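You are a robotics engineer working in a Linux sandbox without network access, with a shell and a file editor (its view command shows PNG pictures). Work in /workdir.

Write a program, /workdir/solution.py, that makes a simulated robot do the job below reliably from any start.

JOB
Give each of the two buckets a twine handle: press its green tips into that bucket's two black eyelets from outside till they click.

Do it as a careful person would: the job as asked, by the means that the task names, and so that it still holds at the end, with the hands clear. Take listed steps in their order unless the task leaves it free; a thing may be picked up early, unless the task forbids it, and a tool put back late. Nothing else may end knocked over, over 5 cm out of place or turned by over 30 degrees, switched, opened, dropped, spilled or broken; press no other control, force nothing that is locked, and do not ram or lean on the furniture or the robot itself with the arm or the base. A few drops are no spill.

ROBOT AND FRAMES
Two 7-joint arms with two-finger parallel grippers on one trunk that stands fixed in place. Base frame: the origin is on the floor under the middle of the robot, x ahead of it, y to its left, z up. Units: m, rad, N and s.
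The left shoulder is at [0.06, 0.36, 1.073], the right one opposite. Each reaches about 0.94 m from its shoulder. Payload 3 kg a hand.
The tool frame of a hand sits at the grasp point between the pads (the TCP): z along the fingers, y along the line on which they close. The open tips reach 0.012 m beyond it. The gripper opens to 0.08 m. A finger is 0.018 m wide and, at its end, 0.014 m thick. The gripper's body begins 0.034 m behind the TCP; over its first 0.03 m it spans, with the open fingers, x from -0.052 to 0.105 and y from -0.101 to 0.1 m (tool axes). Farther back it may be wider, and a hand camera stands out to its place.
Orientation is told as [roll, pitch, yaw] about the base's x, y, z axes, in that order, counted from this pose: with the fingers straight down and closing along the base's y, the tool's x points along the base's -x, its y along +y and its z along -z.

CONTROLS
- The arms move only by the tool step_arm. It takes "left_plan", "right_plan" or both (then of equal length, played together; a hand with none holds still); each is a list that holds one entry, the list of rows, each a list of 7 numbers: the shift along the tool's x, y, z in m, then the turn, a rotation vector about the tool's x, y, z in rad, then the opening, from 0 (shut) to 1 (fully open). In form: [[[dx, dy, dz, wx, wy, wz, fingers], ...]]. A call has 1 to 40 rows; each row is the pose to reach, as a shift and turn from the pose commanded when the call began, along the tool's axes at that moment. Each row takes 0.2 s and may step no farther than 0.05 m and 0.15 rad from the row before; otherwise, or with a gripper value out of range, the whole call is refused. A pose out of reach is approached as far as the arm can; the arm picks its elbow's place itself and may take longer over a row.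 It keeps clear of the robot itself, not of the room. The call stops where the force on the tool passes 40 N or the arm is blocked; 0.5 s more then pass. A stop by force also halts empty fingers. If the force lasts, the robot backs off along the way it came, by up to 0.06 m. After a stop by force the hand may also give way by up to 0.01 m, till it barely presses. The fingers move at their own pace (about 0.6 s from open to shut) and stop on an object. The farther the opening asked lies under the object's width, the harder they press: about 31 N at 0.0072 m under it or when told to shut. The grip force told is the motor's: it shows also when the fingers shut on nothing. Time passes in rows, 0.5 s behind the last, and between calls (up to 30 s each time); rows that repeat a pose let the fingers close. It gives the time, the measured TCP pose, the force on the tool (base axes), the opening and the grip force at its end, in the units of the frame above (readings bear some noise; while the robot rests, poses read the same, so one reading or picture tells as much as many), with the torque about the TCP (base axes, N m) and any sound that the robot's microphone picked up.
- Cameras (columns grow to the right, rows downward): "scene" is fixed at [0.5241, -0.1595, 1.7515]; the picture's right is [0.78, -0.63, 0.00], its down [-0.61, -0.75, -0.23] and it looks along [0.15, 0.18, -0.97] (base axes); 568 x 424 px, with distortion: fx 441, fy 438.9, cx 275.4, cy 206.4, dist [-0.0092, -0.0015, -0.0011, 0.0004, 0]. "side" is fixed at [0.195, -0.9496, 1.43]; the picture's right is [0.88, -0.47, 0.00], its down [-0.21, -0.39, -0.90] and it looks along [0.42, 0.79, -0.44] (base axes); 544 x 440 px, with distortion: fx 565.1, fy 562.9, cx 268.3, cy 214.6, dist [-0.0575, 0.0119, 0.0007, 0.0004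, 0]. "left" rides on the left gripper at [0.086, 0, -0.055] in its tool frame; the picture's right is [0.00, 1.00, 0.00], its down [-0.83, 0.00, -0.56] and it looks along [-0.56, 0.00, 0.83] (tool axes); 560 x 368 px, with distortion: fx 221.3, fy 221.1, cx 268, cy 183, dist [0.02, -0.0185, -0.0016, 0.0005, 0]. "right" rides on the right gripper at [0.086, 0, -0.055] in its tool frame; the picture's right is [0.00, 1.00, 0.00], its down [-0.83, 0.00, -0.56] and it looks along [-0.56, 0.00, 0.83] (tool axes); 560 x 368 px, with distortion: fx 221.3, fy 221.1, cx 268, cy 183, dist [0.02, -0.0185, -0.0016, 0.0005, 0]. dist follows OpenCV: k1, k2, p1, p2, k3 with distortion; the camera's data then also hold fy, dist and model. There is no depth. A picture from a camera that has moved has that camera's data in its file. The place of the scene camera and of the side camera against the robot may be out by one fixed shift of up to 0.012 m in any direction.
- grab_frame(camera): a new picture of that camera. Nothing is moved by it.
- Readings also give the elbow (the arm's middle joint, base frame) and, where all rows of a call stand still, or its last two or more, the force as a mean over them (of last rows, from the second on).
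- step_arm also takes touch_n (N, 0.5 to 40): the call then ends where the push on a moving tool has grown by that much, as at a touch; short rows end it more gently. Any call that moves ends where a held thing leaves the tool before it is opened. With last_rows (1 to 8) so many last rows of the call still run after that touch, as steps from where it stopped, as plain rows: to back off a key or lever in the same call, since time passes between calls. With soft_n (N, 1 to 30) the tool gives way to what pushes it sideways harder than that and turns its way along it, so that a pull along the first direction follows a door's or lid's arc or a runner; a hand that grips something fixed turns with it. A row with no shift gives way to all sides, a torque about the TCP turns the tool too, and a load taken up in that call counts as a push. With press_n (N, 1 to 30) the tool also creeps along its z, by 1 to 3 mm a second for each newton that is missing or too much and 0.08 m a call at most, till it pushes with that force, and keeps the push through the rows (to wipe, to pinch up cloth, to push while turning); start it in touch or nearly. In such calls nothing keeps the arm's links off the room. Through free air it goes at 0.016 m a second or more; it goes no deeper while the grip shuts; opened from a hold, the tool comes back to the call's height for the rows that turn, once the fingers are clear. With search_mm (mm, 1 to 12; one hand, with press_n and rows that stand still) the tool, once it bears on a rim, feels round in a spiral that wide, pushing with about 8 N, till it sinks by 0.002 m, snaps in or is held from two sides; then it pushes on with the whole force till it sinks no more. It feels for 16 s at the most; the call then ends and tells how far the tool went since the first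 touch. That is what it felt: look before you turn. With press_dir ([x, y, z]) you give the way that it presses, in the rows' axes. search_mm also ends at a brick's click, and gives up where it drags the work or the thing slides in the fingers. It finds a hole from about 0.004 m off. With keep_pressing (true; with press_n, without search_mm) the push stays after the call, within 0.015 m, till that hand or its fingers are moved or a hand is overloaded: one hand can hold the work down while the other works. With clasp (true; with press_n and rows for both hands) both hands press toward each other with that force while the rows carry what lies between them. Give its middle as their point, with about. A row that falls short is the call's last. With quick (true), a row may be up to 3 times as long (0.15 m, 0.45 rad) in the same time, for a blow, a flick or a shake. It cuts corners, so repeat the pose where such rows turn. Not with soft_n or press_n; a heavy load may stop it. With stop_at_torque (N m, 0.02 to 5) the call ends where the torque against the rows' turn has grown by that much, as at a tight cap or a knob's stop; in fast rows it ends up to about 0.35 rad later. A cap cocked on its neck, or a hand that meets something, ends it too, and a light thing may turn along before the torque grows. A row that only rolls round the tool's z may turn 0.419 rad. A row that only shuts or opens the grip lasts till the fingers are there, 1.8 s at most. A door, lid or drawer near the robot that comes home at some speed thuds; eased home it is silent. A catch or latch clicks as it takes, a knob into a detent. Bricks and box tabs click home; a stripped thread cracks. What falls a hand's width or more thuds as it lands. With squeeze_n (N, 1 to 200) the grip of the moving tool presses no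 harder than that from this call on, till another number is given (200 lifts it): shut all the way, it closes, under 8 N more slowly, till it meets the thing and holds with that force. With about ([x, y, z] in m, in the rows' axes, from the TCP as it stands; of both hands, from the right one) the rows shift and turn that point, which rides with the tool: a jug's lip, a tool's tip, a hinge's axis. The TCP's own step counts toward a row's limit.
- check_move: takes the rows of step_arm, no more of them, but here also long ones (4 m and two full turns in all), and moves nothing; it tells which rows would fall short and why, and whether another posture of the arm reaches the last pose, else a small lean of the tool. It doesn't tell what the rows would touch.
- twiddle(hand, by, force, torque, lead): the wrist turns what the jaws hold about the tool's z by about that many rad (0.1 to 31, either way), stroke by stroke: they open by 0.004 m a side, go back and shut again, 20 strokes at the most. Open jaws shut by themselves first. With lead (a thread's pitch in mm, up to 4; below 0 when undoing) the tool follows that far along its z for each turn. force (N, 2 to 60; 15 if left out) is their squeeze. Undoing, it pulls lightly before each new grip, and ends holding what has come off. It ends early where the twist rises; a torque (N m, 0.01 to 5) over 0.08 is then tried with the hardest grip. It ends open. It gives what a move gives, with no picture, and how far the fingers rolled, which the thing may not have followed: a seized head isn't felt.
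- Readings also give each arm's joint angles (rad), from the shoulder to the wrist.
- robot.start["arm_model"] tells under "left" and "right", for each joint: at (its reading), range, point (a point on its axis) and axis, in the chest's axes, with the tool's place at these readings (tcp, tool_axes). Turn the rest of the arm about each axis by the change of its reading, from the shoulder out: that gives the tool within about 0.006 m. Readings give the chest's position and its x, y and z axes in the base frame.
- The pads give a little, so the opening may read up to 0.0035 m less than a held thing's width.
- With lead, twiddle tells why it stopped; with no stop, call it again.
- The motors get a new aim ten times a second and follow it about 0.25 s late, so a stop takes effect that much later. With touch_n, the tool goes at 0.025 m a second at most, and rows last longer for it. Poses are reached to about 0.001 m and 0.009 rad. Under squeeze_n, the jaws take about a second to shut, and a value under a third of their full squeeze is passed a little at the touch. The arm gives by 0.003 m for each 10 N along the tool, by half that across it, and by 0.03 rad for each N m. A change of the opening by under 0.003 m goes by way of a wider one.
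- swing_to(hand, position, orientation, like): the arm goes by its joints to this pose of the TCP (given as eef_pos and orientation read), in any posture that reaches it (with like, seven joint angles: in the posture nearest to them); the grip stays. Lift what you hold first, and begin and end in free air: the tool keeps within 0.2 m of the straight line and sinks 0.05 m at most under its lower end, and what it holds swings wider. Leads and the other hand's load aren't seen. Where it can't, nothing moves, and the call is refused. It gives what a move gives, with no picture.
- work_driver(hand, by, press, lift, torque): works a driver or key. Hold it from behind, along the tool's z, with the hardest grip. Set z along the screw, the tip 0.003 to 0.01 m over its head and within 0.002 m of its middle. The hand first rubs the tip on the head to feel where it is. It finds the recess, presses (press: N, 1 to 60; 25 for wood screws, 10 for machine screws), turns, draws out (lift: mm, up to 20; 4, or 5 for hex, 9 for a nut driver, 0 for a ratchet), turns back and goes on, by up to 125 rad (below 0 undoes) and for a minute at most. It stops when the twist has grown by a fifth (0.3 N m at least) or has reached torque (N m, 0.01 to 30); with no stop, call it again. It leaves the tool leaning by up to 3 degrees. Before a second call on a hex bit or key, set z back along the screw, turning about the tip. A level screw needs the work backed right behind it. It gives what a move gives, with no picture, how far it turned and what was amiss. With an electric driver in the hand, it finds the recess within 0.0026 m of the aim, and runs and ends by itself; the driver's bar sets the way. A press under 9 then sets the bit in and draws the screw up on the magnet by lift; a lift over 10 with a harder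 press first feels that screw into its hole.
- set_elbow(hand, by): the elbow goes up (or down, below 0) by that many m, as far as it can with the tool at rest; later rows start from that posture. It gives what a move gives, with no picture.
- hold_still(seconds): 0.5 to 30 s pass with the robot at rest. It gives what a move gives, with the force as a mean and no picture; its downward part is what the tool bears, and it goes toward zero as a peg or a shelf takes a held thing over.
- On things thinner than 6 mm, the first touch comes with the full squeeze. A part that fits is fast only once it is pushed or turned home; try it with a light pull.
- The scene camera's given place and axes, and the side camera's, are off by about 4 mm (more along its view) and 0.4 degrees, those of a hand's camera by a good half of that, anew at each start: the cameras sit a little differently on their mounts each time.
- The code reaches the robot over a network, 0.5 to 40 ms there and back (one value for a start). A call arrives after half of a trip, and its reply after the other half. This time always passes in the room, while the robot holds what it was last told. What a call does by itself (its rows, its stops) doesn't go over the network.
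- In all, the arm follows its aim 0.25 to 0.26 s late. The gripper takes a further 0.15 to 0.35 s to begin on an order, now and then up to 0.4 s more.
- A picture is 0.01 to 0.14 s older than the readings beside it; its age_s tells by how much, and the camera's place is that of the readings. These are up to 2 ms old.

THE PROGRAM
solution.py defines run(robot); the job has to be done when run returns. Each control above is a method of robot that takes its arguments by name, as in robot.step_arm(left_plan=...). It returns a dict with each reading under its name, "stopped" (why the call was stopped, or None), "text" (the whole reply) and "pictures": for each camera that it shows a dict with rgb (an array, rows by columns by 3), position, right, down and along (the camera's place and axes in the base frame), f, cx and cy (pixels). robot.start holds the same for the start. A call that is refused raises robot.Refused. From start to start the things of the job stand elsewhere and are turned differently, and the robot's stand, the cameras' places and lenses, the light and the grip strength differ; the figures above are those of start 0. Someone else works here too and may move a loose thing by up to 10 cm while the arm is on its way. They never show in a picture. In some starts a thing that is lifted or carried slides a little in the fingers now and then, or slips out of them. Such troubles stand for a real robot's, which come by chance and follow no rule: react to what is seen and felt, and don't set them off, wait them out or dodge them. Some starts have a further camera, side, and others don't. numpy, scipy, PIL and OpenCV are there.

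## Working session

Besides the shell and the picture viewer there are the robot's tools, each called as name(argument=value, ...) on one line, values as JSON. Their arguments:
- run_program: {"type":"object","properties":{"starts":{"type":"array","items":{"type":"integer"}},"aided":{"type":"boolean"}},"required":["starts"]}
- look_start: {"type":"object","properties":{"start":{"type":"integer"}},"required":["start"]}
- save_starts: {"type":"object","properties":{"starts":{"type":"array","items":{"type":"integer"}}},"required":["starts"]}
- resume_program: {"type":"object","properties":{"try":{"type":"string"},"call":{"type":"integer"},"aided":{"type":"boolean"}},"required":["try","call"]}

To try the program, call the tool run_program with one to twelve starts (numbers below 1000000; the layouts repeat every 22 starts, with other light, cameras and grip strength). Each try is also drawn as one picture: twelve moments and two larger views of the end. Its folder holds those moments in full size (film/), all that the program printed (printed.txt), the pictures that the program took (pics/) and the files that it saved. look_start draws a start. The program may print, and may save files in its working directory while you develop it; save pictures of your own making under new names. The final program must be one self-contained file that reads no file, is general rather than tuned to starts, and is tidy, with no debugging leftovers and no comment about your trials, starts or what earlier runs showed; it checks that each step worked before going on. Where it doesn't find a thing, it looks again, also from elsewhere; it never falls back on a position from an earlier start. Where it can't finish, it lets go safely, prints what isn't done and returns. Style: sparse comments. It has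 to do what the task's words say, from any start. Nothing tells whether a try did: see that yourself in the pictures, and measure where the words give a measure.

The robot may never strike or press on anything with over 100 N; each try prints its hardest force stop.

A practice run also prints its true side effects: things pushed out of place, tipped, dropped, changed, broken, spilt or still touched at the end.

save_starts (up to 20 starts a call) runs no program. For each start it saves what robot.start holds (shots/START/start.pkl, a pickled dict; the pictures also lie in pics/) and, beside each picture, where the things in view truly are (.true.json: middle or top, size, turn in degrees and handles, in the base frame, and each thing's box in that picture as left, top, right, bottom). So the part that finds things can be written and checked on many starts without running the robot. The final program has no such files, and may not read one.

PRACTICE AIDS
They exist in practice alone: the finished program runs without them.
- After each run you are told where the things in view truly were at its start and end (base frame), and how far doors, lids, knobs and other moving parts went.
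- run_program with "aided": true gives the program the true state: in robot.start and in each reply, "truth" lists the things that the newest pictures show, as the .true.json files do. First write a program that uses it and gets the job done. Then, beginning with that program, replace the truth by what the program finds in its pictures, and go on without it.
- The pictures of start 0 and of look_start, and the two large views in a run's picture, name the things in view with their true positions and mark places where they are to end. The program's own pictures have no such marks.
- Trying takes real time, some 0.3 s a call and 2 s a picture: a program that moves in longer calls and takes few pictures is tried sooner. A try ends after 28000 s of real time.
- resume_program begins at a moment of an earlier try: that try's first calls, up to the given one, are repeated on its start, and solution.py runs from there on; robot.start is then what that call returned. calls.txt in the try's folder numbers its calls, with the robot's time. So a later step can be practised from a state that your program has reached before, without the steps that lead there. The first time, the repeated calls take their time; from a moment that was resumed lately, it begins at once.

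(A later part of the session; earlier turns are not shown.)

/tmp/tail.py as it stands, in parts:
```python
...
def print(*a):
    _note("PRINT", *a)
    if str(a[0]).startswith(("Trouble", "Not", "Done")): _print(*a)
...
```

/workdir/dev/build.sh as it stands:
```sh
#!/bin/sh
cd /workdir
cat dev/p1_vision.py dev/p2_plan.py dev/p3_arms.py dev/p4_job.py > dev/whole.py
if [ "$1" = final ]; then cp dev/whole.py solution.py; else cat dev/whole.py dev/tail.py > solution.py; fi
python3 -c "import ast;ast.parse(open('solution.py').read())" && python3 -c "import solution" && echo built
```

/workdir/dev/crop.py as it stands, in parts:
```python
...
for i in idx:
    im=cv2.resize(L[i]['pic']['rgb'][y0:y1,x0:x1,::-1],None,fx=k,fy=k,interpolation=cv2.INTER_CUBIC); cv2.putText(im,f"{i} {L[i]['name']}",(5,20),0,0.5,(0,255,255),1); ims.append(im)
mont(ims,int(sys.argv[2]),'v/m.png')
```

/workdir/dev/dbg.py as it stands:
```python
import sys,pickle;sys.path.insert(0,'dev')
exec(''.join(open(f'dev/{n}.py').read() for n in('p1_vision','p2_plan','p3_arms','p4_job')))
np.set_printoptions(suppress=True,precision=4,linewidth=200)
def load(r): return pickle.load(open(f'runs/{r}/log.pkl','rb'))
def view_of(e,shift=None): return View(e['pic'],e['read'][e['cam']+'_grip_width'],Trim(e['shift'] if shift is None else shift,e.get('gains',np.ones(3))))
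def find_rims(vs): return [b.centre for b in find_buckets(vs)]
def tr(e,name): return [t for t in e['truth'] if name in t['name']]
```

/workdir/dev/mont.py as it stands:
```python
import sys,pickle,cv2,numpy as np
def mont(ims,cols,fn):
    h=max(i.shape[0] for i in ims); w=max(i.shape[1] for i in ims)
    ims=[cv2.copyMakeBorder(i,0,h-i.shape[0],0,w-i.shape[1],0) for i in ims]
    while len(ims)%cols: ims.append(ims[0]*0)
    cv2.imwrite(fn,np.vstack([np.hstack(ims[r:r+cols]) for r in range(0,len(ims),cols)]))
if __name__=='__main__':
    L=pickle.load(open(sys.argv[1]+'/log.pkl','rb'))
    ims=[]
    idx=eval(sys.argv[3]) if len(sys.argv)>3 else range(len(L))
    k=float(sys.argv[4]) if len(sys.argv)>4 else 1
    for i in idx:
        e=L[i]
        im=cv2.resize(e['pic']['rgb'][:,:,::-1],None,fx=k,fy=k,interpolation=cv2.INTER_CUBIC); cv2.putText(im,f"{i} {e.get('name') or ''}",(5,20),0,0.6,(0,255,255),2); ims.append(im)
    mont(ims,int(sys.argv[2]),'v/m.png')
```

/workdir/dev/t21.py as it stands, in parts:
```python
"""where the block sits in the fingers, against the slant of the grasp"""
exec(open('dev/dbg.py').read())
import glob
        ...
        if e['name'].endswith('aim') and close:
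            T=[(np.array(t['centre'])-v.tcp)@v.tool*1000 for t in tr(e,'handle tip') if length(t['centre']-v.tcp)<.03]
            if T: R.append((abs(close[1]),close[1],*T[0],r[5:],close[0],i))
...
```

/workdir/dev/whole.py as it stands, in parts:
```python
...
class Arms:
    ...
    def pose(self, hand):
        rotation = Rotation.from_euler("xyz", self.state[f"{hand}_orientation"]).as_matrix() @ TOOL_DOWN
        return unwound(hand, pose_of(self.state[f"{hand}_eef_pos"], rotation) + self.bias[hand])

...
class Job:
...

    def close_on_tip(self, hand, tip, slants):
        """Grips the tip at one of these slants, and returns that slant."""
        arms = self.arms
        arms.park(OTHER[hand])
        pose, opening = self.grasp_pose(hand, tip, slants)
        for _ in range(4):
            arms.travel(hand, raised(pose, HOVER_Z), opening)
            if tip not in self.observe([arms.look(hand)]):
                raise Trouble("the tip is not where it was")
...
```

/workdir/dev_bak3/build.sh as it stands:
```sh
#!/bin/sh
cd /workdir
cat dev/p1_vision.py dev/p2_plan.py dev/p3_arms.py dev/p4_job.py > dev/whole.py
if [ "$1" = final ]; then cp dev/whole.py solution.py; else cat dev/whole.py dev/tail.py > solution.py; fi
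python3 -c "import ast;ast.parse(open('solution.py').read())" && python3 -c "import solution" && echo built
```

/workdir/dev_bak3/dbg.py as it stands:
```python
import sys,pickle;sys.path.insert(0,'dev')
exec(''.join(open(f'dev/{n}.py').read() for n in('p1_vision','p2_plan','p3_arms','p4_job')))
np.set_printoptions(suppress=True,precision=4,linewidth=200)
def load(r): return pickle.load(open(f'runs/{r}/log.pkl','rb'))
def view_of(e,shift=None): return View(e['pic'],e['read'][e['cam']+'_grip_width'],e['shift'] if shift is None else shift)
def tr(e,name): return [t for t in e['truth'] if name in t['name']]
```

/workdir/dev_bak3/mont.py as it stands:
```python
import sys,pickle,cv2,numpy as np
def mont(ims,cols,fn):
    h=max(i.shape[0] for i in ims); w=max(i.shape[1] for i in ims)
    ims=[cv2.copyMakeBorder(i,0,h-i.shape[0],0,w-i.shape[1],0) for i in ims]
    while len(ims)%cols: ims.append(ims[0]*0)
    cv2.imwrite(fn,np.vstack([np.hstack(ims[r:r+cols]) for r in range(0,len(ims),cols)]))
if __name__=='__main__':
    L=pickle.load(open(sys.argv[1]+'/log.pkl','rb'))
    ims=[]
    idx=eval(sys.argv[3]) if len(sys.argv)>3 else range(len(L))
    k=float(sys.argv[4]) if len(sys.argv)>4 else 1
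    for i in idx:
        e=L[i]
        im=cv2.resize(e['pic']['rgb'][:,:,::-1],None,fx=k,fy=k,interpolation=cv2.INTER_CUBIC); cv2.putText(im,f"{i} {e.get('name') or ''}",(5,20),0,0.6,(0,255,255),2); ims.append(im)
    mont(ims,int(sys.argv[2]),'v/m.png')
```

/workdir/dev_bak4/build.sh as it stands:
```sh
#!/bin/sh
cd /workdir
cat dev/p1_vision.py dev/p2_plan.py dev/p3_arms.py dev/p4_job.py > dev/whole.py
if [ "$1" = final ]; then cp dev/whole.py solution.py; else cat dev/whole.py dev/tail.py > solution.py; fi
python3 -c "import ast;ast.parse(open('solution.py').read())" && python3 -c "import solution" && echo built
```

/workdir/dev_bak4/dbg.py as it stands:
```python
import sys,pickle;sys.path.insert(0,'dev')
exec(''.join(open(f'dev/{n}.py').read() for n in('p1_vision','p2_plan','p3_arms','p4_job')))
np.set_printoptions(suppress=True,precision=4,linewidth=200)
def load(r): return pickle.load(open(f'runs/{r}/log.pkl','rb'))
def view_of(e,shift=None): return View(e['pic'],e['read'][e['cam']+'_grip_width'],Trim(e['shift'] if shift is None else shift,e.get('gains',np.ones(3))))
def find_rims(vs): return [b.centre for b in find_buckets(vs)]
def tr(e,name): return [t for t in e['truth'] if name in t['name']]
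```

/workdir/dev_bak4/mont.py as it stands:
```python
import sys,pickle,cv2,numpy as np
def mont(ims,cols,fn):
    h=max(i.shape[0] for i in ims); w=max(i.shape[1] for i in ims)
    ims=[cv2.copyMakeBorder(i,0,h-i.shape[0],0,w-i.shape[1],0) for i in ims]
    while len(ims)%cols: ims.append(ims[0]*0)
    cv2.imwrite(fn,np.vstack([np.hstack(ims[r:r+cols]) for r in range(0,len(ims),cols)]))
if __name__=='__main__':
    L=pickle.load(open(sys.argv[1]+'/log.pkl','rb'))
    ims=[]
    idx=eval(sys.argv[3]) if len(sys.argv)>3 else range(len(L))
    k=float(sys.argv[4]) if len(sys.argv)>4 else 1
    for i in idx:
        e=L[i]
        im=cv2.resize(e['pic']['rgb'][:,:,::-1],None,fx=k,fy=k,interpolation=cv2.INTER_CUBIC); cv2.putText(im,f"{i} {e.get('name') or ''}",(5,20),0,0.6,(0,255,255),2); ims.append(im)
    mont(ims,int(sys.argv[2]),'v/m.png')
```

```bash
cd /workdir && grep -n "FAULT\|PLAN\|Trouble" runs/028_start16/trace.txt | head -6 | cut -c1-220; python3 - <<'E'
exec(open('dev/dbg.py').read())
from mont import mont
L=load('028_start16');ims=[]
for i,e in enumerate(L[:16]):
    print(i,e['name'],e['cam'],np.round(e['read'][e['cam']+'_eef_pos'],3),[np.round(t['centre'],3).tolist() for t in tr(e,'handle tip') if t['centre'][1]>0])
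idx=[4]+[i for i,e in enumerate(L[:16]) if e['name'].endswith(('aim','close_on_tip'))][-2:]+[i for i,e in enumerate(L[:20]) if i>8 and e['name'].endswith('survey')][:1]
for i in idx:
    im=L[i]['pic']['rgb'][:,:,::-1].copy();cv2.putText(im,f"{i} {L[i]['name']}",(5,20),0,.6,(0,255,255),2);ims.append(im)
mont(ims,2,'v/m.png')
E
```

```text
13:PLAN from [  0.709   0.074 -14.22 ] (np.float64(3.2), array([0.767, 0.211, 0.746]), 1, ['left@-90/1->(0.677,0.074,-60)'], 'right@342/-1->(0.677,0.074,-60)')
56:FAULT drop at eyelet
63:PRINT Trouble: the held tip or the eyelet is not where it should be.
102:PRINT Trouble: no loose tip of the left twine is to be seen.
135:PRINT Trouble: no loose tip of the left twine is to be seen.
168:PRINT Trouble: no loose tip of the left twine is to be seen.
0 3 first_look left [0.63  0.188 1.021] [[0.763, 0.21, 0.746], [0.745, 0.255, 0.746]]
1 4 first_look right [ 0.63 -0.25  1.02] [[0.763, 0.21, 0.746], [0.745, 0.255, 0.746]]
2 5 first_look left [0.63  0.188 1.021] [[0.763, 0.21, 0.746], [0.745, 0.255, 0.746]]
3 6 first_look right [ 0.63 -0.25  1.02] [[0.763, 0.21, 0.746], [0.745, 0.255, 0.746]]
4 7 survey left [0.63  0.188 1.021] [[0.763, 0.21, 0.746], [0.745, 0.255, 0.746]]
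5 8 survey right [ 0.63 -0.25  1.02] [[0.763, 0.21, 0.746], [0.745, 0.255, 0.746]]
6 11 make_stroke/grip_bucket left [ 0.688 -0.006  0.943] [[0.763, 0.21, 0.746], [0.745, 0.255, 0.746]]
7 19 take_tip/close_on_tip left [0.77  0.209 0.945] [[0.763, 0.21, 0.746], [0.745, 0.255, 0.746]]
8 22 take_tip/close_on_tip left [0.768 0.212 0.786] [[0.763, 0.21, 0.746], [0.745, 0.255, 0.746]]
9 33 make_stroke/grip_bucket right [ 0.696 -0.007  0.942] [[0.612, 0.189, 0.87], [0.745, 0.255, 0.746]]
10 41 seat_tip/aim left [0.613 0.197 0.878] [[0.772, 0.47, 0.006], [0.691, 0.423, 0.019]]
11 49 survey left [0.63  0.189 1.02 ] [[0.772, 0.47, 0.006], [0.688, 0.429, 0.017]]
12 50 survey right [ 0.63  -0.252  1.022] [[0.772, 0.47, 0.006], [0.688, 0.429, 0.017]]
13 53 survey left [0.7   0.269 1.022] [[0.772, 0.47, 0.006], [0.688, 0.429, 0.017]]
14 56 survey right [ 0.698 -0.331  1.019] [[0.772, 0.47, 0.006], [0.688, 0.429, 0.017]]
15 59 survey left [0.551 0.048 1.02 ] [[0.772, 0.47, 0.006], [0.688, 0.429, 0.017]]
```

View /workdir/v/m.png

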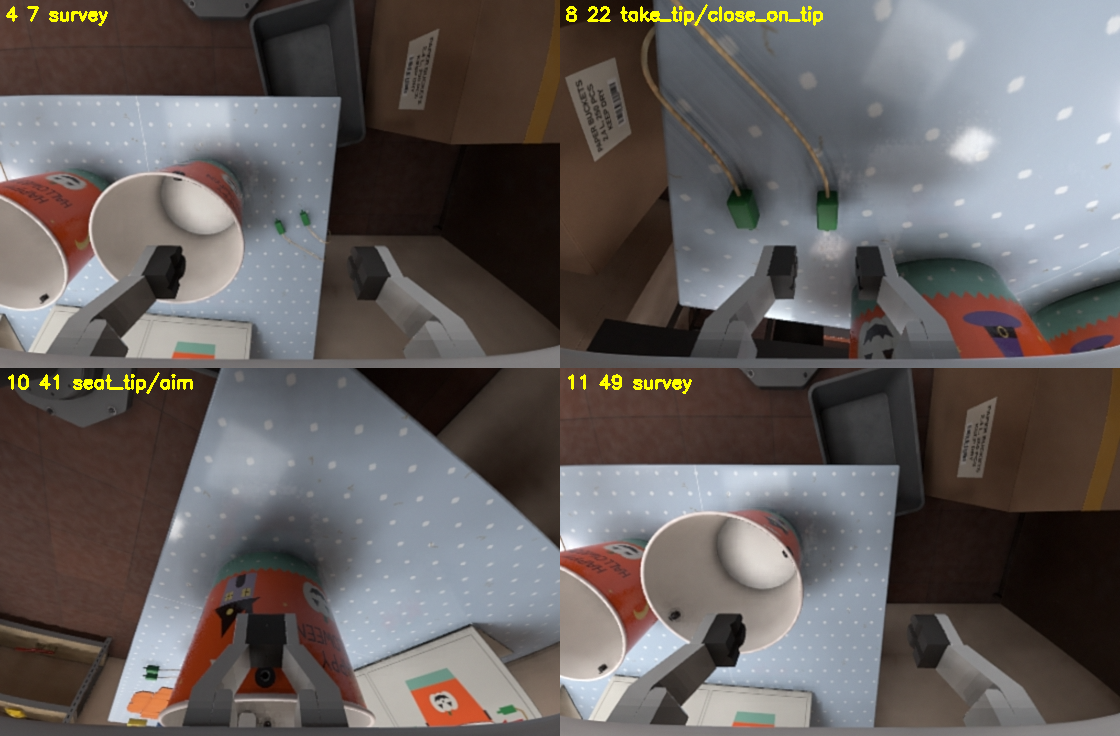

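```bash
cd /workdir && dev/build.sh final && awk 'length>120' solution.py; grep -n "open(\|pickle\|truth\|os\.\|print(\|#" solution.py | cut -c1-170; python3 - <<'E'
import ast,re,collections
src=open('/workdir/solution.py').read();t=ast.parse(src)
words=collections.Counter(re.findall(r'[A-Za-z_]\w*',src))
names=set()
for n in ast.walk(t):
    if isinstance(n,(ast.FunctionDef,ast.ClassDef)): names.add(n.name)
    if isinstance(n,ast.Name) and isinstance(n.ctx,ast.Store): names.add(n.id)
    if isinstance(n,ast.Attribute) and isinstance(n.ctx,ast.Store): names.add(n.attr)
    if isinstance(n,ast.alias): names.add((n.asname or n.name).split('.')[-1])
print('used once:',[n for n in names if words[n]<2])
for f in ast.walk(t):
    if isinstance(f,ast.FunctionDef):
        st={n.id for n in ast.walk(f) if isinstance(n,ast.Name) and isinstance(n.ctx,ast.Store)}|{a.arg for a in f.args.args}
        ld={n.id for n in ast.walk(f) if isinstance(n,ast.Name) and isinstance(n.ctx,ast.Load)}
        if st-ld-{'_','self'}: print(f.name,st-ld-{'_','self'})
print(len(src.splitlines()),'lines')
E
sed -n '/^class Table/,/^    def lookup/p' solution.py; md5sum solution.py
```

```text
built
128:# ---------------------------------------------------------------- vision
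130:# Corrections for a hand's camera: its place (tool axes) and its three colours.
155:        # The tone stretches shadows and highlights, so that edges show in both.
547:        # Ground far behind the buckets counts as taken if it is hidden or lost in glare.
569:# ---------------------------------------------------------------- planning
570:# A pose is (x, y, z, yaw, tilt about x, tilt about y); at yaw 0 the hand's camera looks along +x.
582:# Angles between hand and tip at which the fingers take the block by its sides.
585:# Outline of a hand from above when it is down at a tip: (behind, ahead, half width).
916:# ---------------------------------------------------------------- moving
1018:# ---------------------------------------------------------------- the job
1030:        print(f"Trouble: {trouble}.")
1062:    # Looking
1156:    # Handling a bucket
1235:    # Handling a tip
1354:        # A tip that withstands a pull has clicked unheard.
1378:    # The whole job
1419:            print("Not done: the buckets and tips were not found, so no handle is fitted.")
1429:                print(f"Not done: {2 - len(bucket.filled)} of the {side} bucket's eyelets got no tip.")
1431:                print(f"Not done: the {side} bucket is not back in its place.")
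used once: ['run']
1435 lines
class Table:
    """Map of the table top: how far a point is from its edges and from the cards at its back."""
    CELL = 0.005

    def __init__(self, views, buckets):
        grid = table_grid(TABLE_Z, self.CELL)
        self.corner = grid[0, 0, :2]
        from_bucket = np.min([length(grid - bucket.centre) for bucket in buckets], 0)
        seen, bright, tinted, warm = np.zeros((4, *grid.shape[:2]))
        for view in views:
            visible = view.sees(grid, buckets)
            rgb = view.sample(cv2.medianBlur(view.rgb, 5), grid) + 1
            beside = visible & (from_bucket > 0.1) & (from_bucket < 0.16)
            if beside.sum() < 50:
                continue
            level, tint = rgb.min(2), np.log(rgb[..., 0] / rgb[..., 2])
            lit = level > 0.5 * np.median(level[beside])
            seen += visible
            bright += visible & lit
            readable = visible & (level < 248)
            if (beside & readable & lit).sum() > 20:
                tinted += readable
                warm += readable & lit & (tint > np.median(tint[beside & readable & lit]) + 0.10) & (tint < 0.6)
        top = ndimage.binary_opening((2 * bright > seen) | (from_bucket < FOOT_R), iterations=2)
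        labels, _ = ndimage.label(top)
        top = np.isin(labels, labels[from_bucket < 0.02])
        outline = cv2.convexHull(np.argwhere(top)[:, ::-1].astype(np.int32))
        top = cv2.fillConvexPoly(np.zeros(top.shape, np.uint8), outline, 1) > 0
        # Ground far behind the buckets counts as taken if it is hidden or lost in glare.
        behind = grid[..., 0] - np.mean([bucket.centre[0] for bucket in buckets])
        card = np.where(tinted > 0, (behind > RIM_R) & (2 * warm > tinted), behind > 2 * RIM_R)
        card = ndimage.binary_opening(top & card, iterations=1)
        card = np.maximum.accumulate(card, 0)
        card[-1] = True
        distance = ndimage.distance_transform_edt
        self.edge_map = (distance(top) - distance(~top)) * self.CELL
        self.card_map = distance(~card) * self.CELL

    def lookup(self, image, points):
cbdbeed5e9a913413779baebcd53e513  solution.py
```

```bash
cd /workdir && md5sum solution.py && wc -l solution.py && python -c "import ast;ast.parse(open('solution.py').read())" && ls runs | tail -5
```

```text
cbdbeed5e9a913413779baebcd53e513  solution.py
1435 solution.py
027_start1019
027_start1022
028_start1033
028_start1040
028_start16
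```

run_program(starts=[300,301,302,303,304,305])

```text
start 300: the program ran to its end; ended at 379 s after 235 calls; force stops 0; side effects: none; picture: runs/029_start300/film.png
truly, at the start (base frame, m): tipped twine middle [0.778, 0.352, 0.742]; handle tip middle [0.67, 0.311, 0.746], turned 8.0 degrees; handle tip middle [0.663, 0.359, 0.746], turned 8.0 degrees; tipped twine middle [0.76, -0.169, 0.742]; handle tip middle [0.652, -0.207, 0.746], turned 31.0 degrees; handle tip middle [0.677, -0.248, 0.746], turned 32.0 degrees; eyelet bucket middle [0.71, -0.035, 0.812], turned 147.0 degrees; eyelet bucket middle [0.71, 0.175, 0.812], turned 123.0 degrees; orange treat box left inner wall middle [0.688, -0.317, 0.741], turned to 0.0 degrees (shut 90.0, open 0.0); orange treat box left wall top middle [0.688, -0.344, 0.741], turned to -0.0 degrees (shut 90.0, open 0.0); orange treat box left front ear middle [0.613, -0.378, 0.741], turned to -0.0 degrees (shut 90.0, open 0.0); orange treat box left outer wall middle [0.688, -0.372, 0.741], turned to -0.0 degrees (shut 90.0, open 0.0)
truly, at the end (base frame, m): tipped twine middle [0.719, 0.234, 0.803]; handle tip middle [0.801, 0.178, 0.87], turned -174.0 degrees; handle tip middle [0.621, 0.222, 0.87], turned -53.0 degrees; tipped twine middle [0.719, -0.067, 0.806]; handle tip middle [0.8, -0.015, 0.87], turned -164.0 degrees; handle tip middle [0.617, -0.053, 0.87], turned 47.0 degrees; orange treat box left front ear middle [0.613, -0.378, 0.741], turned to -0.0 degrees (shut 90.0, open 0.0); orange treat box front wall middle [0.612, -0.48, 0.741], turned to 0.0 degrees (shut 90.0, open 0.0); orange treat box left outer wall middle [0.688, -0.372, 0.741], turned to -0.0 degrees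 (shut 90.0, open 0.0); orange treat box middle [0.688, -0.48, 0.741], turned -90.0 degrees; orange treat box right front ear middle [0.613, -0.582, 0.741], turned to -0.0 degrees (shut 90.0, open 0.0); orange treat box left wall top middle [0.688, -0.344, 0.741], turned to -0.0 degrees (shut 90.0, open 0.0); orange treat box left inner wall middle [0.688, -0.317, 0.741], turned to 0.0 degrees (shut 90.0, open 0.0); eyelet bucket middle [0.711, 0.2, 0.812], turned 121.0 degrees; orange treat box right outer wall middle [0.688, -0.588, 0.741], turned to -0.0 degrees (shut 90.0, open 0.0); orange treat box left back ear middle [0.763, -0.378, 0.741], turned to 0.0 degrees (shut 90.0, open 0.0)
truly, parts that move: orange treat box left inner wall turns from 90 (shut) to 0 (open) degrees: 0 at the start, 0 to 0 on the way, 0 at the end; orange treat box left wall top turns from 90 (shut) to 0 (open) degrees: -0 at the start, -0 to -0 on the way, -0 at the end; orange treat box left front ear turns from 90 (shut) to 0 (open) degrees: -0 at the start, -0 to -0 on the way, -0 at the end; orange treat box left outer wall turns from 90 (shut) to 0 (open) degrees: -0 at the start, -0 to -0 on the way, -0 at the end; orange treat box left back ear turns from 90 (shut) to 0 (open) degrees: 0 at the start, 0 to 0 on the way, 0 at the end; orange treat box left lid wing turns from 90 (shut) to 0 (open) degrees: 0 at the start, 0 to 0 on the way, 0 at the end; orange treat box front wall turns from 90 (shut) to 0 (open) degrees: 0 at the start, 0 to 0 on the way, 0 at the end; orange treat box right front ear turns from 90 (shut) to 0 (open) degrees: -0 at the start, -0 to -0 on the way, -0 at the end

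start 301: the program ran to its end; ended at 393 s after 245 calls; force stops 0; side effects: none; picture: runs/029_start301/film.png
truly, at the start (base frame, m): tipped twine middle [0.694, 0.169, 0.742]; handle tip middle [0.605, 0.097, 0.746], turned 27.0 degrees; handle tip middle [0.584, 0.14, 0.746], turned 27.0 degrees; tipped twine middle [0.844, -0.336, 0.742]; handle tip middle [0.729, -0.34, 0.746], turned 14.0 degrees; handle tip middle [0.741, -0.386, 0.746], turned 14.0 degrees; eyelet bucket middle [0.736, -0.18, 0.812], turned 171.0 degrees; orange treat box left inner wall middle [0.688, -0.467, 0.741], turned to 0.0 degrees (shut 90.0, open 0.0); orange treat box left wall top middle [0.688, -0.494, 0.741], turned to -0.0 degrees (shut 90.0, open 0.0)
truly, at the end (base frame, m): tipped twine middle [0.769, 0.07, 0.804]; handle tip middle [0.669, 0.078, 0.87], turned -104.0 degrees; handle tip middle [0.837, -0.001, 0.87], turned 69.0 degrees; tipped twine middle [0.757, -0.209, 0.803]; handle tip middle [0.661, -0.236, 0.87], turned 53.0 degrees; handle tip middle [0.812, -0.126, 0.87], turned -50.0 degrees; orange treat box left front ear middle [0.613, -0.528, 0.741], turned to -0.0 degrees (shut 90.0, open 0.0); orange treat box left inner wall middle [0.688, -0.467, 0.741], turned to 0.0 degrees (shut 90.0, open 0.0); orange treat box left wall top middle [0.688, -0.494, 0.741], turned to -0.0 degrees (shut 90.0, open 0.0); orange treat box left outer wall middle [0.688, -0.522, 0.741], turned to -0.0 degrees (shut 90.0, open 0.0); orange treat box front wall middle [0.612, -0.63, 0.741], turned to 0.0 degrees (shut 90.0, open 0.0); eyelet bucket middle [0.737, -0.181, 0.812], turned 171.0 degrees; orange treat box middle [0.688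, -0.63, 0.741], turned -90.0 degrees; orange treat box left back ear middle [0.763, -0.528, 0.741], turned to 0.0 degrees (shut 90.0, open 0.0); orange treat box right front ear middle [0.613, -0.732, 0.741], turned to -0.0 degrees (shut 90.0, open 0.0); orange treat box back wall middle [0.764, -0.63, 0.741], turned to -0.0 degrees (shut 90.0, open 0.0)
truly, parts that move: orange treat box left inner wall turns from 90 (shut) to 0 (open) degrees: 0 at the start, 0 to 0 on the way, 0 at the end; orange treat box left wall top turns from 90 (shut) to 0 (open) degrees: -0 at the start, -0 to -0 on the way, -0 at the end; orange treat box left front ear turns from 90 (shut) to 0 (open) degrees: -0 at the start, -0 to -0 on the way, -0 at the end; orange treat box left outer wall turns from 90 (shut) to 0 (open) degrees: -0 at the start, -0 to -0 on the way, -0 at the end; orange treat box left back ear turns from 90 (shut) to 0 (open) degrees: 0 at the start, 0 to 0 on the way, 0 at the end; orange treat box left lid wing turns from 90 (shut) to 0 (open) degrees: 0 at the start, 0 to 0 on the way, 0 at the end; orange treat box front wall turns from 90 (shut) to 0 (open) degrees: 0 at the start, 0 to 0 on the way, 0 at the end; orange treat box right front ear turns from 90 (shut) to 0 (open) degrees: -0 at the start, -0 to -0 on the way, -0 at the end

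start 302: the program ran to its end; ended at 382 s after 237 calls; force stops 0; side effects: none; picture: runs/029_start302/film.png
truly, at the start (base frame, m): tipped twine middle [0.819, 0.291, 0.713]; handle tip middle [0.763, 0.21, 0.746], turned -105.0 degrees; handle tip middle [0.745, 0.255, 0.746], turned 21.0 degrees; tipped twine middle [0.71, -0.277, 0.742]; handle tip middle [0.596, -0.268, 0.746], turned 7.0 degrees; handle tip middle [0.602, -0.315, 0.746], turned 7.0 degrees; eyelet bucket middle [0.71, 0.075, 0.812], turned 123.0 degrees; eyelet bucket middle [0.729, -0.137, 0.812], turned 153.0 degrees; orange treat box left inner wall middle [0.688, -0.417, 0.741], turned to 0.0 degrees (shut 90.0, open 0.0); orange treat box left wall top middle [0.688, -0.444, 0.741], turned to -0.0 degrees (shut 90.0, open 0.0); orange treat box left front ear middle [0.613, -0.478, 0.741], turned to -0.0 degrees (shut 90.0, open 0.0); orange treat box left outer wall middle [0.688, -0.472, 0.741], turned to -0.0 degrees (shut 90.0, open 0.0)
truly, at the end (base frame, m): tipped twine middle [0.716, 0.131, 0.804]; handle tip middle [0.617, 0.116, 0.87], turned 58.0 degrees; handle tip middle [0.8, 0.077, 0.87], turned 115.0 degrees; tipped twine middle [0.741, -0.17, 0.804]; handle tip middle [0.64, -0.165, 0.87], turned 20.0 degrees; handle tip middle [0.818, -0.109, 0.87], turned 149.0 degrees; orange treat box left front ear middle [0.613, -0.478, 0.741], turned to -0.0 degrees (shut 90.0, open 0.0); orange treat box left inner wall middle [0.688, -0.417, 0.741], turned to 0.0 degrees (shut 90.0, open 0.0); orange treat box left wall top middle [0.688, -0.444, 0.741], turned to -0.0 degrees (shut 90.0, open 0.0); orange treat box left outer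 wall middle [0.688, -0.472, 0.741], turned to -0.0 degrees (shut 90.0, open 0.0); orange treat box front wall middle [0.612, -0.58, 0.741], turned to 0.0 degrees (shut 90.0, open 0.0); orange treat box middle [0.688, -0.58, 0.741], turned -90.0 degrees; orange treat box left back ear middle [0.763, -0.478, 0.741], turned to 0.0 degrees (shut 90.0, open 0.0); orange treat box right front ear middle [0.613, -0.682, 0.741], turned to -0.0 degrees (shut 90.0, open 0.0); orange treat box back wall middle [0.764, -0.58, 0.741], turned to -0.0 degrees (shut 90.0, open 0.0); eyelet bucket middle [0.729, -0.137, 0.812], turned 152.0 degrees
truly, parts that move: orange treat box left inner wall turns from 90 (shut) to 0 (open) degrees: 0 at the start, 0 to 0 on the way, 0 at the end; orange treat box left wall top turns from 90 (shut) to 0 (open) degrees: -0 at the start, -0 to -0 on the way, -0 at the end; orange treat box left front ear turns from 90 (shut) to 0 (open) degrees: -0 at the start, -0 to -0 on the way, -0 at the end; orange treat box left outer wall turns from 90 (shut) to 0 (open) degrees: -0 at the start, -0 to -0 on the way, -0 at the end; orange treat box left back ear turns from 90 (shut) to 0 (open) degrees: 0 at the start, 0 to 0 on the way, 0 at the end; orange treat box left lid wing turns from 90 (shut) to 0 (open) degrees: 0 at the start, 0 to 0 on the way, 0 at the end; orange treat box front wall turns from 90 (shut) to 0 (open) degrees: 0 at the start, 0 to 0 on the way, 0 at the end; orange treat box right front ear turns from 90 (shut) to 0 (open) degrees: -0 at the start, -0 to -0 on the way, -0 at the end

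start 303: the program ran to its end; ended at 388 s after 251 calls; force stops 0; side effects: none; picture: runs/029_start303/film.png
truly, at the start (base frame, m): tipped twine middle [0.735, 0.348, 0.7]; handle tip middle [0.696, 0.271, 0.746], turned -85.0 degrees; handle tip middle [0.67, 0.312, 0.746], turned -17.0 degrees; tipped twine middle [0.815, -0.341, 0.742]; handle tip middle [0.733, -0.261, 0.746], turned -32.0 degrees; handle tip middle [0.707, -0.302, 0.746], turned -32.0 degrees; eyelet bucket middle [0.723, -0.081, 0.812], turned 157.0 degrees; eyelet bucket middle [0.691, 0.127, 0.812], turned 119.0 degrees; orange treat box left inner wall middle [0.688, -0.367, 0.741], turned to 0.0 degrees (shut 90.0, open 0.0); orange treat box left wall top middle [0.688, -0.394, 0.741], turned to -0.0 degrees (shut 90.0, open 0.0); orange treat box left front ear middle [0.613, -0.428, 0.741], turned to -0.0 degrees (shut 90.0, open 0.0); orange treat box left outer wall middle [0.688, -0.422, 0.741], turned to -0.0 degrees (shut 90.0, open 0.0); orange treat box left back ear middle [0.763, -0.428, 0.741], turned to 0.0 degrees (shut 90.0, open 0.0)
truly, at the end (base frame, m): tipped twine middle [0.699, 0.186, 0.804]; handle tip middle [0.779, 0.127, 0.87], turned 99.0 degrees; handle tip middle [0.599, 0.177, 0.87], turned 3.0 degrees; tipped twine middle [0.735, -0.114, 0.803]; handle tip middle [0.807, -0.046, 0.87], turned 119.0 degrees; handle tip middle [0.635, -0.117, 0.87], turned 72.0 degrees; orange treat box left front ear middle [0.613, -0.428, 0.741], turned to -0.0 degrees (shut 90.0, open 0.0); orange treat box front wall middle [0.612, -0.53, 0.741], turned to 0.0 degrees (shut 90.0, open 0.0); orange treat box left outer wall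 middle [0.688, -0.422, 0.741], turned to -0.0 degrees (shut 90.0, open 0.0); orange treat box left wall top middle [0.688, -0.394, 0.741], turned to -0.0 degrees (shut 90.0, open 0.0); orange treat box left inner wall middle [0.688, -0.367, 0.741], turned to 0.0 degrees (shut 90.0, open 0.0); orange treat box middle [0.688, -0.53, 0.741], turned -90.0 degrees; orange treat box right front ear middle [0.613, -0.632, 0.741], turned to -0.0 degrees (shut 90.0, open 0.0); orange treat box left back ear middle [0.763, -0.428, 0.741], turned to 0.0 degrees (shut 90.0, open 0.0); eyelet bucket middle [0.689, 0.152, 0.812], turned 119.0 degrees; orange treat box back wall middle [0.764, -0.53, 0.741], turned to -0.0 degrees (shut 90.0, open 0.0)
truly, parts that move: orange treat box left inner wall turns from 90 (shut) to 0 (open) degrees: 0 at the start, 0 to 0 on the way, 0 at the end; orange treat box left wall top turns from 90 (shut) to 0 (open) degrees: -0 at the start, -0 to -0 on the way, -0 at the end; orange treat box left front ear turns from 90 (shut) to 0 (open) degrees: -0 at the start, -0 to -0 on the way, -0 at the end; orange treat box left outer wall turns from 90 (shut) to 0 (open) degrees: -0 at the start, -0 to -0 on the way, -0 at the end; orange treat box left back ear turns from 90 (shut) to 0 (open) degrees: 0 at the start, 0 to 0 on the way, 0 at the end; orange treat box left lid wing turns from 90 (shut) to 0 (open) degrees: 0 at the start, 0 to 0 on the way, 0 at the end; orange treat box front wall turns from 90 (shut) to 0 (open) degrees: 0 at the start, 0 to 0 on the way, 0 at the end; orange treat box right front ear turns from 90 (shut) to 0 (open) degrees: -0 at the start, -0 to -0 on the way, -0 at the end

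start 304: the program ran to its end; ended at 418 s after 257 calls; force stops 0; side effects: none; picture: runs/029_start304/film.png
truly, at the start (base frame, m): tipped twine middle [0.73, 0.278, 0.742]; handle tip middle [0.623, 0.319, 0.746], turned -33.0 degrees; handle tip middle [0.649, 0.359, 0.746], turned -33.0 degrees; tipped twine middle [0.785, -0.239, 0.742]; handle tip middle [0.681, -0.19, 0.746], turned -13.0 degrees; handle tip middle [0.67, -0.237, 0.746], turned -13.0 degrees; eyelet bucket middle [0.723, -0.036, 0.812], turned 150.0 degrees; orange treat box left inner wall middle [0.688, -0.317, 0.741], turned to 0.0 degrees (shut 90.0, open 0.0); orange treat box left wall top middle [0.688, -0.344, 0.741], turned to -0.0 degrees (shut 90.0, open 0.0); orange treat box left outer wall middle [0.688, -0.372, 0.741], turned to -0.0 degrees (shut 90.0, open 0.0); orange treat box left front ear middle [0.613, -0.378, 0.741], turned to -0.0 degrees (shut 90.0, open 0.0); orange treat box left back ear middle [0.763, -0.378, 0.741], turned to 0.0 degrees (shut 90.0, open 0.0); eyelet bucket middle [0.71, 0.175, 0.812], turned 123.0 degrees
truly, at the end (base frame, m): tipped twine middle [0.704, 0.165, 0.805]; handle tip middle [0.619, 0.222, 0.87], turned 12.0 degrees; handle tip middle [0.802, 0.177, 0.87], turned -144.0 degrees; tipped twine middle [0.731, -0.067, 0.803]; handle tip middle [0.631, -0.055, 0.87], turned 17.0 degrees; handle tip middle [0.813, -0.01, 0.87], turned 112.0 degrees; orange treat box left front ear middle [0.613, -0.378, 0.741], turned to -0.0 degrees (shut 90.0, open 0.0); orange treat box front wall middle [0.612, -0.48, 0.741], turned to 0.0 degrees (shut 90.0, open 0.0); orange treat box left outer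 wall middle [0.688, -0.372, 0.741], turned to -0.0 degrees (shut 90.0, open 0.0); orange treat box right front ear middle [0.613, -0.582, 0.741], turned to -0.0 degrees (shut 90.0, open 0.0); orange treat box middle [0.688, -0.48, 0.741], turned -90.0 degrees; orange treat box left wall top middle [0.688, -0.344, 0.741], turned to -0.0 degrees (shut 90.0, open 0.0); orange treat box left inner wall middle [0.688, -0.317, 0.741], turned to 0.0 degrees (shut 90.0, open 0.0); eyelet bucket middle [0.711, 0.2, 0.812], turned 121.0 degrees; orange treat box right outer wall middle [0.688, -0.588, 0.741], turned to -0.0 degrees (shut 90.0, open 0.0); orange treat box left back ear middle [0.763, -0.378, 0.741], turned to 0.0 degrees (shut 90.0, open 0.0)
truly, parts that move: orange treat box left inner wall turns from 90 (shut) to 0 (open) degrees: 0 at the start, 0 to 0 on the way, 0 at the end; orange treat box left wall top turns from 90 (shut) to 0 (open) degrees: -0 at the start, -0 to -0 on the way, -0 at the end; orange treat box left outer wall turns from 90 (shut) to 0 (open) degrees: -0 at the start, -0 to -0 on the way, -0 at the end; orange treat box left front ear turns from 90 (shut) to 0 (open) degrees: -0 at the start, -0 to -0 on the way, -0 at the end; orange treat box left back ear turns from 90 (shut) to 0 (open) degrees: 0 at the start, 0 to 0 on the way, 0 at the end; orange treat box left lid wing turns from 90 (shut) to 0 (open) degrees: 0 at the start, 0 to 0 on the way, 0 at the end; orange treat box front wall turns from 90 (shut) to 0 (open) degrees: 0 at the start, 0 to 0 on the way, 0 at the end; orange treat box right front ear turns from 90 (shut) to 0 (open) degrees: -0 at the start, -0 to -0 on the way, -0 at the end

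start 305: the program ran to its end; ended at 392 s after 256 calls; force stops 0; side effects: none; picture: runs/029_start305/film.png
truly, at the start (base frame, m): tipped twine middle [0.812, 0.199, 0.742]; handle tip middle [0.703, 0.162, 0.746], turned 6.0 degrees; handle tip middle [0.698, 0.21, 0.746], turned 6.0 degrees; tipped twine middle [0.719, -0.386, 0.742]; handle tip middle [0.615, -0.337, 0.746], turned -13.0 degrees; handle tip middle [0.604, -0.384, 0.746], turned -13.0 degrees; eyelet bucket middle [0.71, -0.185, 0.812], turned 147.0 degrees; eyelet bucket middle [0.71, 0.025, 0.812], turned 123.0 degrees; orange treat box left inner wall middle [0.688, -0.467, 0.741], turned to 0.0 degrees (shut 90.0, open 0.0)
truly, at the end (base frame, m): tipped twine middle [0.717, 0.081, 0.803]; handle tip middle [0.8, 0.026, 0.87], turned 180.0 degrees; handle tip middle [0.618, 0.066, 0.87], turned 30.0 degrees; tipped twine middle [0.703, -0.153, 0.805]; handle tip middle [0.619, -0.208, 0.87], turned 17.0 degrees; handle tip middle [0.802, -0.166, 0.87], turned -99.0 degrees; orange treat box left front ear middle [0.613, -0.528, 0.741], turned to -0.0 degrees (shut 90.0, open 0.0); orange treat box left inner wall middle [0.688, -0.467, 0.741], turned to 0.0 degrees (shut 90.0, open 0.0); orange treat box left wall top middle [0.688, -0.494, 0.741], turned to -0.0 degrees (shut 90.0, open 0.0); orange treat box left outer wall middle [0.688, -0.522, 0.741], turned to -0.0 degrees (shut 90.0, open 0.0); orange treat box front wall middle [0.612, -0.63, 0.741], turned to 0.0 degrees (shut 90.0, open 0.0); eyelet bucket middle [0.71, -0.187, 0.812], turned 148.0 degrees; orange treat box middle [0.688, -0.63, 0.741], turned -90.0 degrees; orange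 treat box left back ear middle [0.763, -0.528, 0.741], turned to 0.0 degrees (shut 90.0, open 0.0); orange treat box right front ear middle [0.613, -0.732, 0.741], turned to -0.0 degrees (shut 90.0, open 0.0); orange treat box back wall middle [0.764, -0.63, 0.741], turned to -0.0 degrees (shut 90.0, open 0.0)
truly, parts that move: orange treat box left inner wall turns from 90 (shut) to 0 (open) degrees: 0 at the start, 0 to 0 on the way, 0 at the end; orange treat box left wall top turns from 90 (shut) to 0 (open) degrees: -0 at the start, -0 to -0 on the way, -0 at the end; orange treat box left front ear turns from 90 (shut) to 0 (open) degrees: -0 at the start, -0 to -0 on the way, -0 at the end; orange treat box left outer wall turns from 90 (shut) to 0 (open) degrees: -0 at the start, -0 to -0 on the way, -0 at the end; orange treat box left back ear turns from 90 (shut) to 0 (open) degrees: 0 at the start, 0 to 0 on the way, 0 at the end; orange treat box left lid wing turns from 90 (shut) to 0 (open) degrees: 0 at the start, 0 to 0 on the way, 0 at the end; orange treat box front wall turns from 90 (shut) to 0 (open) degrees: 0 at the start, 0 to 0 on the way, 0 at the end; orange treat box right front ear turns from 90 (shut) to 0 (open) degrees: -0 at the start, -0 to -0 on the way, -0 at the end
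```

```bash
cd /workdir && for s in 300 301 302 303 304 305; do echo "== $s"; cat runs/029_start$s/printed.txt | tail -5; grep -c -i snap runs/029_start$s/calls.txt; done
```

```text
== 300
0
== 301
0
== 302
0
== 303
0
== 304
0
== 305
0
```

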